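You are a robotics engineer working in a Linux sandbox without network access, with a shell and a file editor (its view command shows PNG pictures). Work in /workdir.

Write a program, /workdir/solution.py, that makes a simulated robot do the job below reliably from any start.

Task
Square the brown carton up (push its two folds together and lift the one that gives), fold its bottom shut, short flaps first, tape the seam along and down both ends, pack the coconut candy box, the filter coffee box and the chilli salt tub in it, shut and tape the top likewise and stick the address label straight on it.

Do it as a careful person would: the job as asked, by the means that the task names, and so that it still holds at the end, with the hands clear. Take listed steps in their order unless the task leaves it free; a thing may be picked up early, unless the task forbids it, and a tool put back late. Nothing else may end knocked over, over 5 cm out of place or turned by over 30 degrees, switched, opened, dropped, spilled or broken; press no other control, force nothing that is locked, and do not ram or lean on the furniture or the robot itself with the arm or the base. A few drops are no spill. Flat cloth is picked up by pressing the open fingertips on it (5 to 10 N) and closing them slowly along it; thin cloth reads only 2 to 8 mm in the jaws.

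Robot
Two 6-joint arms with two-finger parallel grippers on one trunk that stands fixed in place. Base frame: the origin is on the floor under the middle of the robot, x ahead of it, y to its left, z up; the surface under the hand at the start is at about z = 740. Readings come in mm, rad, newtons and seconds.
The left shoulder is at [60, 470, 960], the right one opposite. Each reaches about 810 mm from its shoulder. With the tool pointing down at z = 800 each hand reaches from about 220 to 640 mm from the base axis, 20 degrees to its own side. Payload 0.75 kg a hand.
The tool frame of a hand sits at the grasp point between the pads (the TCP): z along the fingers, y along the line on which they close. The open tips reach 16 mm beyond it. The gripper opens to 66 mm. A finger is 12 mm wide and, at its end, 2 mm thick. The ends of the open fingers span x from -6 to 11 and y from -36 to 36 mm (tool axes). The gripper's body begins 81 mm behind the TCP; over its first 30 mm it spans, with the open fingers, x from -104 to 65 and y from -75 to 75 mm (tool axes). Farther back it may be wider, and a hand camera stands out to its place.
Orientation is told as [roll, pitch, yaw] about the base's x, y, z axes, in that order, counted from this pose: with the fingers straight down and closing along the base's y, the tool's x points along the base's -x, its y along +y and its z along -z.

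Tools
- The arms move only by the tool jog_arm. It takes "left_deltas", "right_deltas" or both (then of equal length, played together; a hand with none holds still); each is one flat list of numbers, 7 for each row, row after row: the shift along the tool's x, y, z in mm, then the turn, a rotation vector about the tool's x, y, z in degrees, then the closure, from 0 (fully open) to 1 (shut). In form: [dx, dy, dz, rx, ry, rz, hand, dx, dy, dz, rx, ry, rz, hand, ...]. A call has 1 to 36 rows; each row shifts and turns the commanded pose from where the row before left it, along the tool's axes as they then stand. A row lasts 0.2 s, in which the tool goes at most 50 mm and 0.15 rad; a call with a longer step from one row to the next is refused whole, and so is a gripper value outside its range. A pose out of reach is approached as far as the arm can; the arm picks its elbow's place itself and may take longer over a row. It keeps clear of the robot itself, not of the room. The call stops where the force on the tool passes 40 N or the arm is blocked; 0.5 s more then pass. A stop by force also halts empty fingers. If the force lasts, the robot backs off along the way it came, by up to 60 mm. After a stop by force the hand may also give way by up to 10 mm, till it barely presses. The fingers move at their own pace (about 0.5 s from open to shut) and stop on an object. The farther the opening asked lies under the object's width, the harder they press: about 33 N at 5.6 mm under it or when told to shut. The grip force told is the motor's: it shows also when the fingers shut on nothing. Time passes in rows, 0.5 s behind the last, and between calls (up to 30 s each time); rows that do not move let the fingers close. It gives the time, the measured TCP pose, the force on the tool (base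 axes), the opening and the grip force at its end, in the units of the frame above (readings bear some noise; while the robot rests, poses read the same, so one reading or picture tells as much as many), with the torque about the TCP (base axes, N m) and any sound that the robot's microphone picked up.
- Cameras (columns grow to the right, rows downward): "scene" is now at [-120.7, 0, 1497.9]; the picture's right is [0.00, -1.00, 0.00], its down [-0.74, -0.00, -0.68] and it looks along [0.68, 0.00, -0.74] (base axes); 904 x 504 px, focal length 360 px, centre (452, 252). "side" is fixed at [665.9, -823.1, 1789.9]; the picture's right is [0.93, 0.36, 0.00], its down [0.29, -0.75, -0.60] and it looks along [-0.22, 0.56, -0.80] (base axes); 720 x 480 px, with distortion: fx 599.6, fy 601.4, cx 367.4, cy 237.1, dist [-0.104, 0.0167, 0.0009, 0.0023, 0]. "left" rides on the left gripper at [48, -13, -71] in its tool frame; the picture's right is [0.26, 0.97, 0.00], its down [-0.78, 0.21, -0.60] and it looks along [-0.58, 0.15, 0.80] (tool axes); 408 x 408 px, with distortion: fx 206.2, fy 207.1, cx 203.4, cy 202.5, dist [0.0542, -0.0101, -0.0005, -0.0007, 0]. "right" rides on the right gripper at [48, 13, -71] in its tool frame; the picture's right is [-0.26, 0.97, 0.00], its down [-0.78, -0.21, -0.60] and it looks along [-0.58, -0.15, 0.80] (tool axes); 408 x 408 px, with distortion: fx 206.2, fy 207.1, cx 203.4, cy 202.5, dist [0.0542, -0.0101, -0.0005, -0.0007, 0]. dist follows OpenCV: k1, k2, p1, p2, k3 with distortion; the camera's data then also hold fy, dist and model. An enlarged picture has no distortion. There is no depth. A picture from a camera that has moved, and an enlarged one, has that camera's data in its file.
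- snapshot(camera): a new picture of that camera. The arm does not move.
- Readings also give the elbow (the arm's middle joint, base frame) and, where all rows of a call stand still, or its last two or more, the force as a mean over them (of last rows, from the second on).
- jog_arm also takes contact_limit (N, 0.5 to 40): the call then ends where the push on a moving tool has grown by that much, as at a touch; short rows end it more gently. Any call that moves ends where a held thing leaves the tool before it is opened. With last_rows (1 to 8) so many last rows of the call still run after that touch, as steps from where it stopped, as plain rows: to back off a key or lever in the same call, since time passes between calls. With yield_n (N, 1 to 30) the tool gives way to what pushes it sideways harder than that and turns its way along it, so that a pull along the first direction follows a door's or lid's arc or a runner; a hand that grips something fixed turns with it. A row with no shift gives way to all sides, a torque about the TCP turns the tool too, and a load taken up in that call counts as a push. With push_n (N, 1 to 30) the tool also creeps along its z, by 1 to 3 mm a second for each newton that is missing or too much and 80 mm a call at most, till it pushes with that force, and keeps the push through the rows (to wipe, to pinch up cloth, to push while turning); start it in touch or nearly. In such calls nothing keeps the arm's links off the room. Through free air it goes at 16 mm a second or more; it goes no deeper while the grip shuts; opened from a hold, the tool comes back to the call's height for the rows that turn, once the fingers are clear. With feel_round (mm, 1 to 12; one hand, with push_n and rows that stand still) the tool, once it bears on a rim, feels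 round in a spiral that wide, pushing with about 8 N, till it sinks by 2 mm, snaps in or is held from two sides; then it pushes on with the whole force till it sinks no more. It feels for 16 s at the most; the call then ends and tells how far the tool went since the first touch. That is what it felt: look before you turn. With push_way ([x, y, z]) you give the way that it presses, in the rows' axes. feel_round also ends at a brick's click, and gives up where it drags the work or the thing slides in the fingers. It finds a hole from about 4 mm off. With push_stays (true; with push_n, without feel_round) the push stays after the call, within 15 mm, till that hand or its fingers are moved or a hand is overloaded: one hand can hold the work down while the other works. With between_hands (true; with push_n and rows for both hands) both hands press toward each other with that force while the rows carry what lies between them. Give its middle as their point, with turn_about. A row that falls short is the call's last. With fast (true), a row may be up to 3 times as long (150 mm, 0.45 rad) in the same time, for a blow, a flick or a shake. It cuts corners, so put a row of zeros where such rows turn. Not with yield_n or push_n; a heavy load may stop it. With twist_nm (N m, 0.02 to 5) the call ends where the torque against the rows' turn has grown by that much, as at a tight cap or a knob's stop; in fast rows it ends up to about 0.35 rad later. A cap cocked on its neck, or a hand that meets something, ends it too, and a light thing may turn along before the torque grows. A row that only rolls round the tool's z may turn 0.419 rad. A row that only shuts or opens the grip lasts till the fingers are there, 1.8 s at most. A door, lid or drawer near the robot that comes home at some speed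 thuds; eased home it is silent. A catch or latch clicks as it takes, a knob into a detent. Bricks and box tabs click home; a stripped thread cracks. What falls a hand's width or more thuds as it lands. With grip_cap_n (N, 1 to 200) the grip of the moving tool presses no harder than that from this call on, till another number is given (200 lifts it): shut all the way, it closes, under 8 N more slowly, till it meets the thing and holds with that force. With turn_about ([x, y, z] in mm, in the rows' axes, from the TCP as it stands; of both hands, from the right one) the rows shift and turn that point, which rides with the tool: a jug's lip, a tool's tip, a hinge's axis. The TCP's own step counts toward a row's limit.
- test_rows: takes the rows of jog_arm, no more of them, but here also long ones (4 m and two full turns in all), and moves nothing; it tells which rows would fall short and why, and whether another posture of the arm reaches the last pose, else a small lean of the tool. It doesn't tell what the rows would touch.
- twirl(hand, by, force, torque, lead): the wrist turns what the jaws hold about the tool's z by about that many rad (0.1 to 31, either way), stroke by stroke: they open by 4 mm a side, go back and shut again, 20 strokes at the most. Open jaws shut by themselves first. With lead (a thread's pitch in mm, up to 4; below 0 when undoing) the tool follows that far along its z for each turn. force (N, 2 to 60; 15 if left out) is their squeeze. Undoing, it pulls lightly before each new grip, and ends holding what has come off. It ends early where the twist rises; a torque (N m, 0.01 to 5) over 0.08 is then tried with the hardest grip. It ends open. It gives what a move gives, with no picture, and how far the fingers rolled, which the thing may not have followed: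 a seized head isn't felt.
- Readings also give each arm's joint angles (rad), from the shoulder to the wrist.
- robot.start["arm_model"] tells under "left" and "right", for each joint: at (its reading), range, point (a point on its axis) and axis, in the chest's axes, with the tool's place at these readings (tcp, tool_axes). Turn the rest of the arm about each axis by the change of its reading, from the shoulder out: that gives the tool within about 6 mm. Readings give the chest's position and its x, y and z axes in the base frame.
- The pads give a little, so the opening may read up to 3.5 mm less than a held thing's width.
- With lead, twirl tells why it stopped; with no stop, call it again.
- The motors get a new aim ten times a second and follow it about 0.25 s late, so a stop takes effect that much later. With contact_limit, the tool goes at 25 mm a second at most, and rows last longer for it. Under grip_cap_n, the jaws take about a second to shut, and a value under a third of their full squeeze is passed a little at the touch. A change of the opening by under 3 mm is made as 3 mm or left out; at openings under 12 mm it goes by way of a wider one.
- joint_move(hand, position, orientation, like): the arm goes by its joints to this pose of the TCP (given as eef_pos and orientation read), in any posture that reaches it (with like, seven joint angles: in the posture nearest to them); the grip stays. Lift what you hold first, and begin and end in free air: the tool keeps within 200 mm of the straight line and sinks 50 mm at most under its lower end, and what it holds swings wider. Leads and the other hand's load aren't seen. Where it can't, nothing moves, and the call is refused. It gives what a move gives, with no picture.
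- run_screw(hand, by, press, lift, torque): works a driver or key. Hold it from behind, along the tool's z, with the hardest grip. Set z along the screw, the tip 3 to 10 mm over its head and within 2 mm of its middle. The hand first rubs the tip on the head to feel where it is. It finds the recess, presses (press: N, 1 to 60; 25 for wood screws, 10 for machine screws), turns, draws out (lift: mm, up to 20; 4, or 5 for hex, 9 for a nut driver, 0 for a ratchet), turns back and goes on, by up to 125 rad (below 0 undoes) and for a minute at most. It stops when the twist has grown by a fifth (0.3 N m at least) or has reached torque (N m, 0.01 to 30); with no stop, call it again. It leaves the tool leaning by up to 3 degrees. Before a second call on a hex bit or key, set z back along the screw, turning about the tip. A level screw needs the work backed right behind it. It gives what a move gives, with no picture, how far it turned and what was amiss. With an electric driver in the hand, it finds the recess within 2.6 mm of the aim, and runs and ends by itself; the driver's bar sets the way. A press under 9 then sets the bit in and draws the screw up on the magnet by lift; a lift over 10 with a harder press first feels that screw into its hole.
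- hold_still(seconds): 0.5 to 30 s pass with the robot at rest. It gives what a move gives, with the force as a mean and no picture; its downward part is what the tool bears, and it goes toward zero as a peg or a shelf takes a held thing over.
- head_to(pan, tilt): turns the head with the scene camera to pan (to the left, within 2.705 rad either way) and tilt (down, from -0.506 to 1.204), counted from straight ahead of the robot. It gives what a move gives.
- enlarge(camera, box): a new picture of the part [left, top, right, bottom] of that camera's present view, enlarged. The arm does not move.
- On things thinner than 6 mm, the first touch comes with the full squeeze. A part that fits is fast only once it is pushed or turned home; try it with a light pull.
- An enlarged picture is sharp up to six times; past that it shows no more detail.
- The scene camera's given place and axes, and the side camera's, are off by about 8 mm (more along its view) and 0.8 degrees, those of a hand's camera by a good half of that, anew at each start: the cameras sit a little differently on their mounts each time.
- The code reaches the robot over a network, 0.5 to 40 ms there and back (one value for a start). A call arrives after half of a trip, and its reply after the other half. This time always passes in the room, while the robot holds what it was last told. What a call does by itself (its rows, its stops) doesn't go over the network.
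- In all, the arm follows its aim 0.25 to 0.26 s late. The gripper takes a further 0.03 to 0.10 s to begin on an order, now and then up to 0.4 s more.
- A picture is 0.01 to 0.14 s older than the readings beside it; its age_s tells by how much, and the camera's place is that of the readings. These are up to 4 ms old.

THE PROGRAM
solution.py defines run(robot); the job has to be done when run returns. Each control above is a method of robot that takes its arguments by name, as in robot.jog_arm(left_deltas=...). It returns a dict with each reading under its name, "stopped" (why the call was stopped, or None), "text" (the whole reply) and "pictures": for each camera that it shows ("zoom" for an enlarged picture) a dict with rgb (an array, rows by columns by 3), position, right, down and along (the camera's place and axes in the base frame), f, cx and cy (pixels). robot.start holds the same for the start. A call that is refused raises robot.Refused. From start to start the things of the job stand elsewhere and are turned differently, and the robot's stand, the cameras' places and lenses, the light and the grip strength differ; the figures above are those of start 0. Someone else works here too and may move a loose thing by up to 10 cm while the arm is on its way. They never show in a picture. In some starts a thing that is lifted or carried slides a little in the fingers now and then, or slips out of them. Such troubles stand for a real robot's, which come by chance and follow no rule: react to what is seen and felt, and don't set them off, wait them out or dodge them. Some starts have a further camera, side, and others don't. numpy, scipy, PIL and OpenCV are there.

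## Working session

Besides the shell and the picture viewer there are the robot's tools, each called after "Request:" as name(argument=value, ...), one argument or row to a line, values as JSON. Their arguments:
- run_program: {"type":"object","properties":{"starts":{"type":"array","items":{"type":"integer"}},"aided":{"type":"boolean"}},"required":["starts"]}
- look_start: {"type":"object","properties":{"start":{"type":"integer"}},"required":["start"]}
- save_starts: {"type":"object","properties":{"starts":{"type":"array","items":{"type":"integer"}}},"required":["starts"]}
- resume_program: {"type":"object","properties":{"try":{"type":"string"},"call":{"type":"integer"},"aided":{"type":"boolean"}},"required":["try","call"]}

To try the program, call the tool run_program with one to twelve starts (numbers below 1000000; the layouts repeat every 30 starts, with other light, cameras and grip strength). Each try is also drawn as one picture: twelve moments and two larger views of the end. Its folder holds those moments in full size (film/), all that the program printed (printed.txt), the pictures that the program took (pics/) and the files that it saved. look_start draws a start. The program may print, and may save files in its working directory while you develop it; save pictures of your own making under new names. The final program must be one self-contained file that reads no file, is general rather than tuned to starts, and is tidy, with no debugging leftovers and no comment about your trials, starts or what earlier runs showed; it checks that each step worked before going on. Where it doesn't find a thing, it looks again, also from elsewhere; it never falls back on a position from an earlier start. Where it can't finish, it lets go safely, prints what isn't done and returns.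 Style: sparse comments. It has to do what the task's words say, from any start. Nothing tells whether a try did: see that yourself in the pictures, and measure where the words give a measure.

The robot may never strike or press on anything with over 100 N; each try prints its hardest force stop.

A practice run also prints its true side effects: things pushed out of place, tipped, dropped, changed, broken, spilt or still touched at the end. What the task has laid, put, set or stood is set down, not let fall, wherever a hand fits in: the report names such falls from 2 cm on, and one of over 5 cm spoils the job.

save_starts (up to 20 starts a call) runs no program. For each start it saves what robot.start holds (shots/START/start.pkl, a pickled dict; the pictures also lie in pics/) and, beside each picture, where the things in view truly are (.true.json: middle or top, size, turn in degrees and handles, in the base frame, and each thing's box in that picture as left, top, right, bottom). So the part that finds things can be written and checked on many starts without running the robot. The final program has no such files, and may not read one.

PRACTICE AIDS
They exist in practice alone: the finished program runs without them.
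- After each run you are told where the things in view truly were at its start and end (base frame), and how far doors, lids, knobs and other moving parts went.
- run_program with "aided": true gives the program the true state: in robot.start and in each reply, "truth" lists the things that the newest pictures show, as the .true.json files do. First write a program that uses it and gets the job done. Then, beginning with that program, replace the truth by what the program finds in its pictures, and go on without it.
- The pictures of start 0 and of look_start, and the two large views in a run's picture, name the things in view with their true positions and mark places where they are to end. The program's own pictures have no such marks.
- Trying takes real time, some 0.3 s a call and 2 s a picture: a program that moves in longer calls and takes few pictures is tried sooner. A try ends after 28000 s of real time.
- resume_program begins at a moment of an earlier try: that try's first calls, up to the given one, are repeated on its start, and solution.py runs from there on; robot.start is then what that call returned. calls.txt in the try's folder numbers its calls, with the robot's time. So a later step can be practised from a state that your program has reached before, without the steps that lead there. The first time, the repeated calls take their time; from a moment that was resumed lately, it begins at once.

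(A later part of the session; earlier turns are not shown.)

```bash
cd /workdir && wc -l src/*.py && cat mk3.sh mkfinal.sh
```

```text
  154 src/a_geom.py
  272 src/b_robot.py
  347 src/c_vision.py
  164 src/d_start.py
  277 src/e_erect.py
  118 src/f_close.py
  258 src/g_tape.py
  200 src/h_pack.py
  102 src/i_label.py
   47 src/z_run.py
 1939 total
#!/bin/bash
# dev build: ./mk3.sh [extra files]   (lines ending '# FINAL' are left out)
cat src/[a-z]_*.py dev/tail.py "$@" | sed 's/^.*# FINAL$//' > solution.py
python3 -c "import solution"
#!/bin/bash
# final build: drops '# DEV' lines
cat src/[a-z]_*.py | grep -v '# DEV$' | sed 's/  # FINAL$//' > solution.py
python3 -c "import solution"
```

```bash
cd /workdir && cat src/a_geom.py src/b_robot.py
```

```text
"""Erects a carton, tapes its bottom, packs three goods, tapes its top and labels it.

Lengths are in mm, forces in N, angles in degrees except for joints.
"""
import math
import re
from collections import namedtuple
from contextlib import contextmanager

import cv2
import numpy as np
from scipy.optimize import least_squares
from scipy.spatial.transform import Rotation


class Failed(Exception):
    """A step did not work."""


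# ---------------------------------------------------------------- geometry

X, Y, Z = np.eye(3)
ZERO = np.zeros(3)
DEG = math.pi / 180
DOWN = np.diag([-1., 1., -1.])


def vec(*a):
    return np.array(a, float)


def norm(v):
    return float(np.linalg.norm(v))


def unit(v):
    return v / norm(v)


def sin(a):
    return math.sin(a * DEG)


def cos(a):
    return math.cos(a * DEG)


def heading(v):
    return math.atan2(v[1], v[0]) / DEG


def wrap(a, period=360):
    return (a + period / 2) % period - period / 2


def rot(v):
    return cv2.Rodrigues(np.asarray(v, float).reshape(3, 1))[0]


def rotvec(R):
    return Rotation.from_matrix(R).as_rotvec()


def Rx(a):
    return rot(X * a * DEG)


def Ry(a):
    return rot(Y * a * DEG)


def Rz(a):
    return rot(Z * a * DEG)


def frame(z, x):
    z = unit(z)
    x = unit(x - z * (x @ z))
    return np.column_stack([x, np.cross(z, x), z])


def aimed(azimuth, dip):
    """Tool axes with the fingers pointing that way and closing on a level line."""
    return Rz(azimuth) @ Ry(dip - 90) @ DOWN


def cuboid(xs, ys, zs):
    return np.array([(x, y, z) for x in xs for y in ys for z in zs], float)


def cylinder(x, y, radius, zs):
    return np.array([(x + radius * cos(a), y + radius * sin(a), z) for a in range(0, 360, 15) for z in zs])


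# ---------------------------------------------------------------- arm model

SHOULDER = {'left': vec(60, 470, 960), 'right': vec(60, -470, 960)}
JOINT_SIGN = {'left': vec(-1, 1, 1, -1, 1, -1), 'right': np.ones(6)}
LOW = vec(-3.054, -1.815, .4, -3.054, -1.832, -3.054)
HIGH = vec(3.054, 1.221, 3.106, 3.054, 2.199, 3.054)
STIFFNESS = vec(80, 250, 220, 50, 60, 22)
UPPER, FOREARM, HAND = vec(59.55, 0, 300), 300, 200
PARKED = vec(0, -.35, 1.6)
TIP = vec(3, 0, 16)
OPEN = 66


def chain(side, q):
    """TCP, tool axes, elbow and wrist."""
    R = rot(Z * q[0]) @ rot(Y * q[1])
    elbow = SHOULDER[side] + R @ UPPER
    R = R @ rot(Y * q[2])
    wrist = elbow + R[:, 2] * FOREARM
    R = R @ rot(Z * q[3]) @ rot(Y * q[4]) @ rot(Z * q[5])
    return wrist + R[:, 2] * HAND, R, elbow, wrist


def postures(side, p, R):
    """Joints for both ways of bending the wrist; none if out of reach."""
    w = p - R[:, 2] * HAND - SHOULDER[side]
    upper, crook = norm(UPPER), math.atan2(UPPER[0], UPPER[2])
    c = (w @ w - upper ** 2 - FOREARM ** 2) / (2 * FOREARM * upper)
    if abs(c) > 1:
        return []
    bend = math.acos(c)
    q0, q2 = math.atan2(w[1], w[0]), bend + crook
    q1 = math.atan2(math.hypot(w[0], w[1]), w[2]) - math.atan2(FOREARM * math.sin(bend), upper + FOREARM * c) - crook
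    M = (rot(Z * q0) @ rot(Y * (q1 + q2))).T @ R
    q4 = math.acos(np.clip(M[2, 2], -1, 1))
    return [vec(q0, q1, q2, math.atan2(s * M[1, 2], s * M[0, 2]), s * q4, math.atan2(s * M[2, 1], -s * M[2, 0]))
            for s in (1, -1)]


def nearest_posture(side, p, R, q):
    options = [q + wrap(o - q, 2 * math.pi) for o in postures(side, p, R)]
    return min(options, key=lambda o: np.abs(o - q).sum(), default=None)


def torques(side, q, point, force):
    """Joint torques (N m) of a force that acts at a point of the tool."""
    p, R, elbow, wrist = chain(side, q)
    A = rot(Z * q[0])
    B = A @ rot(Y * (q[1] + q[2]))
    axes = np.array([Z, A[:, 1], A[:, 1], B[:, 2], (B @ rot(Z * q[3]))[:, 1], R[:, 2]])
    pivots = np.array([SHOULDER[side]] * 2 + [elbow] + [wrist] * 3)
    return np.cross(axes, p + R @ point - pivots) @ force / 1000


def lag(side, q, sense):
    """How far gravity and friction keep the soft joints from their aim."""
    wrist, hand = (torques(side, q, -Z * back, -Z) for back in (HAND, HAND / 2))
    upper = .6 * (chain(side, q)[2] - SHOULDER[side]) @ rot(Z * q[0])[:, 0] / 1000 + .5 * wrist[1] + hand[1]
    sag = vec(0, 21.4 * upper, 28.6 * (.3 * wrist[2] + hand[2]), 83.7 * hand[3], 39.3 * hand[4], 0)
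    return (sag - sense * vec(4.7, .8 + 14.3 * abs(upper), 8.3, 3.7, 2.3, 6.1)) / 1000


# ---------------------------------------------------------------- motion

class Way(namedtuple('Way', 'P R gap F', defaults=(None, None, None, ZERO))):
    """A waypoint: place of the working point, tool axes, opening and force to exert."""

    def moved(self, shift):
        return self._replace(P=self.P + shift)

    def backed(self, by):
        return self.moved(-by * self.R[:, 2])

    def pushing(self, force):
        return self._replace(F=force)

    def opened(self, gap):
        return self._replace(gap=gap)

    def after(self, last):
        return Way(*(old if new is None else new for new, old in zip(self, last)))

    def towards(self, end, rows):
        turn = rotvec(self.R.T @ end.R)
        return [Way(self.P + (end.P - self.P) * u, self.R @ rot(turn * u), end.gap, self.F + (end.F - self.F) * u)
                for u in np.arange(1, rows + 1) / rows]


def raised(ways, by):
    return [way.moved(Z * by) for way in ways]


class Arm:
    """One arm, in calibrated coordinates: `zero` is what its joint readings lack, `mount` what its base's place lacks."""

    def __init__(self, rig, side, reply):
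        self.rig, self.side = rig, side
        self.outward = Y if side == 'left' else -Y
        self.zero, self.mount, self.sense = np.zeros(6), ZERO, np.zeros(6)
        self.point, self.load = TIP, (ZERO, ZERO)
        self.goal = Way(gap=OPEN)
        self.table_colour = find_table_colour(reply['pictures'][side]['rgb'])
        self.read(reply)
        self.resync()

    def read(self, reply):
        self.motors = np.delete(vec(*reply[self.side + '_joint angles']), 2) * JOINT_SIGN[self.side]
        self.told = (vec(*reply[self.side + '_eef_pos']),
                     Rotation.from_euler('xyz', reply[self.side + '_orientation']).as_matrix() @ DOWN)
        self.gap = reply[self.side + '_grip_width']

    def way_at(self, q):
        p, R = chain(self.side, q)[:2]
        return Way(p + self.mount + R @ self.point, R, self.goal.gap)

    def tcp(self, way):
        return way.P - way.R @ self.point - self.mount, way.R

    @property
    def now(self):
        return self.way_at(self.motors + self.zero)

    def resync(self):
        self.sent, self.plan, self.goal = self.told, self.motors + self.zero, self.now

    def work_with(self, point):
        self.goal = self.goal.moved(self.goal.R @ (point - self.point))
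        self.point = point

    def rows_to(self, start, end, step, turn):
        shift = max(norm(end.P - start.P), norm(end.P - start.P - (end.R - start.R) @ self.point))
        return max(1, math.ceil(max(shift / step, norm(rotvec(start.R.T @ end.R)) / turn, norm(end.F - start.F) / min(4, .4 * step))))

    def room(self, q, ways):
        """The least room (rad) that the joints keep on the way from q through the waypoints."""
        least, last = 1, self.way_at(q)
        for way in ways:
            way = way.after(last)
            for w in last.towards(way, self.rows_to(last, way, 20, .07)):
                following = nearest_posture(self.side, *self.tcp(w), q)
                if following is None:
                    return -9
                least = min(least, (following - LOW).min(), (HIGH - following).min(), .7 - np.abs(following - q).max())
                q = following
            last = way
        return least

    def best_posture(self, ways):
        options = [(self.room(q, ways), q) for q in postures(self.side, *self.tcp(ways[0]))]
        return max(options, key=lambda o: min(o[0], .3) + .02 * (o[1][4] > 0), default=(-9, None))

    def joints(self, way, q):
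        q = nearest_posture(self.side, *self.tcp(way), q)
        if q is None or (q < LOW - .03).any() or (q > HIGH).any():
            raise Failed(f'the {self.side} arm cannot reach {way.P.round()}')
        return q

    def row(self, way):
        """The next jog row; its aim leads the waypoint by what the soft joints will yield."""
        q = self.joints(way, self.plan)
        self.sense = np.clip(self.sense + (q - self.plan) / .01, -1, 1)
        self.plan, self.goal = q, way
        effort = torques(self.side, q, self.point, way.F) + torques(self.side, q, *self.load)
        p, R = chain(self.side, q - self.zero - lag(self.side, q, self.sense) + effort / STIFFNESS)[:2]
        p0, R0 = self.sent
        shift, turn = R0.T @ (p - p0), rotvec(R0.T @ R)
        shift, turn = shift / max(1, norm(shift) / 49.5), turn / max(1, norm(turn) / .148)
        self.sent = p0 + R0 @ shift, R0 @ rot(turn)
        return [float(v) for v in (*shift, *turn / DEG, 1 - way.gap / OPEN)]

    def look(self):
        """A picture of the hand's camera, placed by the calibrated joints."""
        picture = self.rig.call('enlarge', camera=self.side, box=[0, 0, 408, 408])['pictures']['zoom']
        sight = Sight(picture, np.zeros(6), self.table_colour)
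        (p, R), now = self.told, self.now
        turn = now.R @ R.T
        sight.origin, sight.axes = now.P - now.R @ self.point + turn @ (sight.origin - p), sight.axes @ turn.T
        return sight

    def go(self, *ways, **options):
        self.rig.play({self: ways}, **options)

    def shift(self, by, **options):
        self.go(Way(self.goal.P + by), **options)

    def grip(self, gap, **options):
        self.go(self.goal.opened(gap), hold=3, **options)

    def jump(self, q, splits=2):
        """Go to a posture by the joints, in halves if the whole move is refused."""
        p, R = chain(self.side, q - self.zero)[:2]
        try:
            reply = self.rig.call('joint_move', hand=self.side, position=p.tolist(),
                                  orientation=Rotation.from_matrix(R @ DOWN).as_euler('xyz').tolist(),
                                  like=np.insert((q - self.zero) * JOINT_SIGN[self.side], 2, 0).tolist())
        except Failed:
            print('refused', self.side, self.plan, q, splits)  # DEV
            if not splits:
                raise
            self.jump((self.plan + q) / 2, splits - 1)
            return self.jump(q, splits - 1)
        if reply['stopped']:
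            self.resync()
            raise Failed(f'the {self.side} arm was stopped: {reply["stopped"]}')
        self.sense = np.clip(self.sense + (q - self.plan) / .01, -1, 1)
        self.sent, self.plan, self.goal = (p, R), q, self.way_at(q)

    @property
    def parked(self):
        return np.abs(self.plan[:3] - PARKED).max() < .05

    def withdraw(self):
        """Stop pressing, draw the empty hand back and up, and park it."""
        self.load = ZERO, ZERO
        self.work_with(TIP)
        if self.parked:
            return
        here = self.now
        for back, up in ((30, 110), (60, 50), (80, 0), (0, 40)):
            way = here.backed(back).moved(Z * up)
            if self.room(self.plan, [here, way]) > 0:
                self.go(here, way, step=20)
                break
        else:
            self.rig.call('jog_arm', **{self.side + '_deltas': [0, 0, -20, 0, 0, 0, 1 - here.gap / OPEN] * 4})
            self.resync()
        self.park()

    def park(self):
        if not self.parked:
            self.jump(np.r_[PARKED, self.plan[3:]])

    def enter(self, ways):
        """Come from the parking place to the first waypoint, in a posture that can follow the others."""
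        room, q = self.best_posture(ways)
        if room < 0:
            raise Failed(f'the {self.side} arm has no way through {[w.P.round().tolist() for w in ways]}')
        self.park()
        self.jump(np.r_[PARKED, q[3:]])
        self.jump(q)
        self.go(ways[0])


class Rig:
    """Both arms and the cameras."""

    def __init__(self, robot):
        self.robot = robot
        self.left, self.right = self.arms = [Arm(self, side, robot.start) for side in ('left', 'right')]
        self.camera_error = np.zeros(6)
        self.wide = self.table_colour = None

    def call(self, tool, **arguments):
        try:
            reply = getattr(self.robot, tool)(**arguments)
        except self.robot.Refused as refusal:
            raise Failed(f'{tool} was refused: {refusal}') from None
        if 'left_eef_pos' in reply:
            for arm in self.arms:
                arm.read(reply)
        return reply

    def wait(self, seconds):
        self.call('hold_still', seconds=seconds)

    def play(self, paths, step=34, turn=.12, hold=0, **options):
        """Move the arms through equally many waypoints each, at most `step` and `turn` a row."""
        arms, rows = list(paths), []
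        last, qs = [arm.goal for arm in arms], [arm.plan for arm in arms]
        for ends in zip(*paths.values()):
            ends = [way.after(old) for way, old in zip(ends, last)]
            count = max(arm.rows_to(old, way, step, turn) for arm, old, way in zip(arms, last, ends))
            for ways in zip(*[old.towards(way, count) for old, way in zip(last, ends)]):
                following = [arm.joints(way, q) for arm, way, q in zip(arms, ways, qs)]
                parts = 1 + int(np.abs(np.subtract(following, qs)).max() / .22)
                rows += zip(*[old.towards(way, parts) for old, way in zip(last, ways)])
                last, qs = ways, following
        rows += [rows[-1]] * hold
        for _ in range(4 + len(rows) // 36):
            reply = self.call('jog_arm', **options, **{
                arm.side + '_deltas': [v for ways in rows[:36] for v in arm.row(ways[i])] for i, arm in enumerate(arms)})
            short = re.search(r'as far as the arm can: row (\d+)', reply['text'])
            stop = reply['stopped'] or (short and short.group(0))
            if not stop:
                rows = rows[36:]
                if not rows:
                    return
                continue
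            for arm in arms:
                arm.resync()
            done = re.search(r'row (\d+)', stop)
            if not done or not (short or 'left the tool' in stop):
                break
            rows = rows[min(int(done.group(1)), len(rows) - 1):]
        raise Failed(stop)

    def settle(self, *arms):
        """Let the pressing hands go on until they bear on something with just their force."""
        for _ in range(8):
            misses = [unit(arm.goal.F) * ((arm.now.P - arm.goal.P) @ unit(arm.goal.F)) for arm in arms]
            if max(map(norm, misses)) < 1.5:
                break
            self.play({arm: [arm.goal.moved(miss)] for arm, miss in zip(arms, misses)})

    def both(self, *pairs, **options):
        self.play(dict(zip(self.arms, zip(*pairs))), **options)

    def enter(self, pairs):
        for arm, ways in zip(self.arms, zip(*pairs)):
            arm.enter(ways)

    def park(self):
        for arm in self.arms:
            arm.park()

    def withdraw(self):
        for arm in self.arms:
            arm.withdraw()

    def face(self, pan, tilt):
        self.call('head_to', pan=pan, tilt=tilt)
        self.wide = Sight(self.call('snapshot', camera='scene')['pictures']['scene'], self.camera_error)

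    def look(self, P, height):
        """An enlarged scene picture about a place, `height` mm high there."""
        wide = self.wide
        rows, columns = wide.rgb.shape[:2]
        half = vec(columns / rows, 1) * height * wide.scale(P) / 2
        u = wide.project(P)
        box = np.r_[np.maximum(u - half, 0), np.minimum(u + half, (columns, rows))]
        picture = self.call('enlarge', camera='scene', box=[int(v) for v in box])['pictures']['zoom']
        return Sight(picture, self.camera_error, self.table_colour)
```

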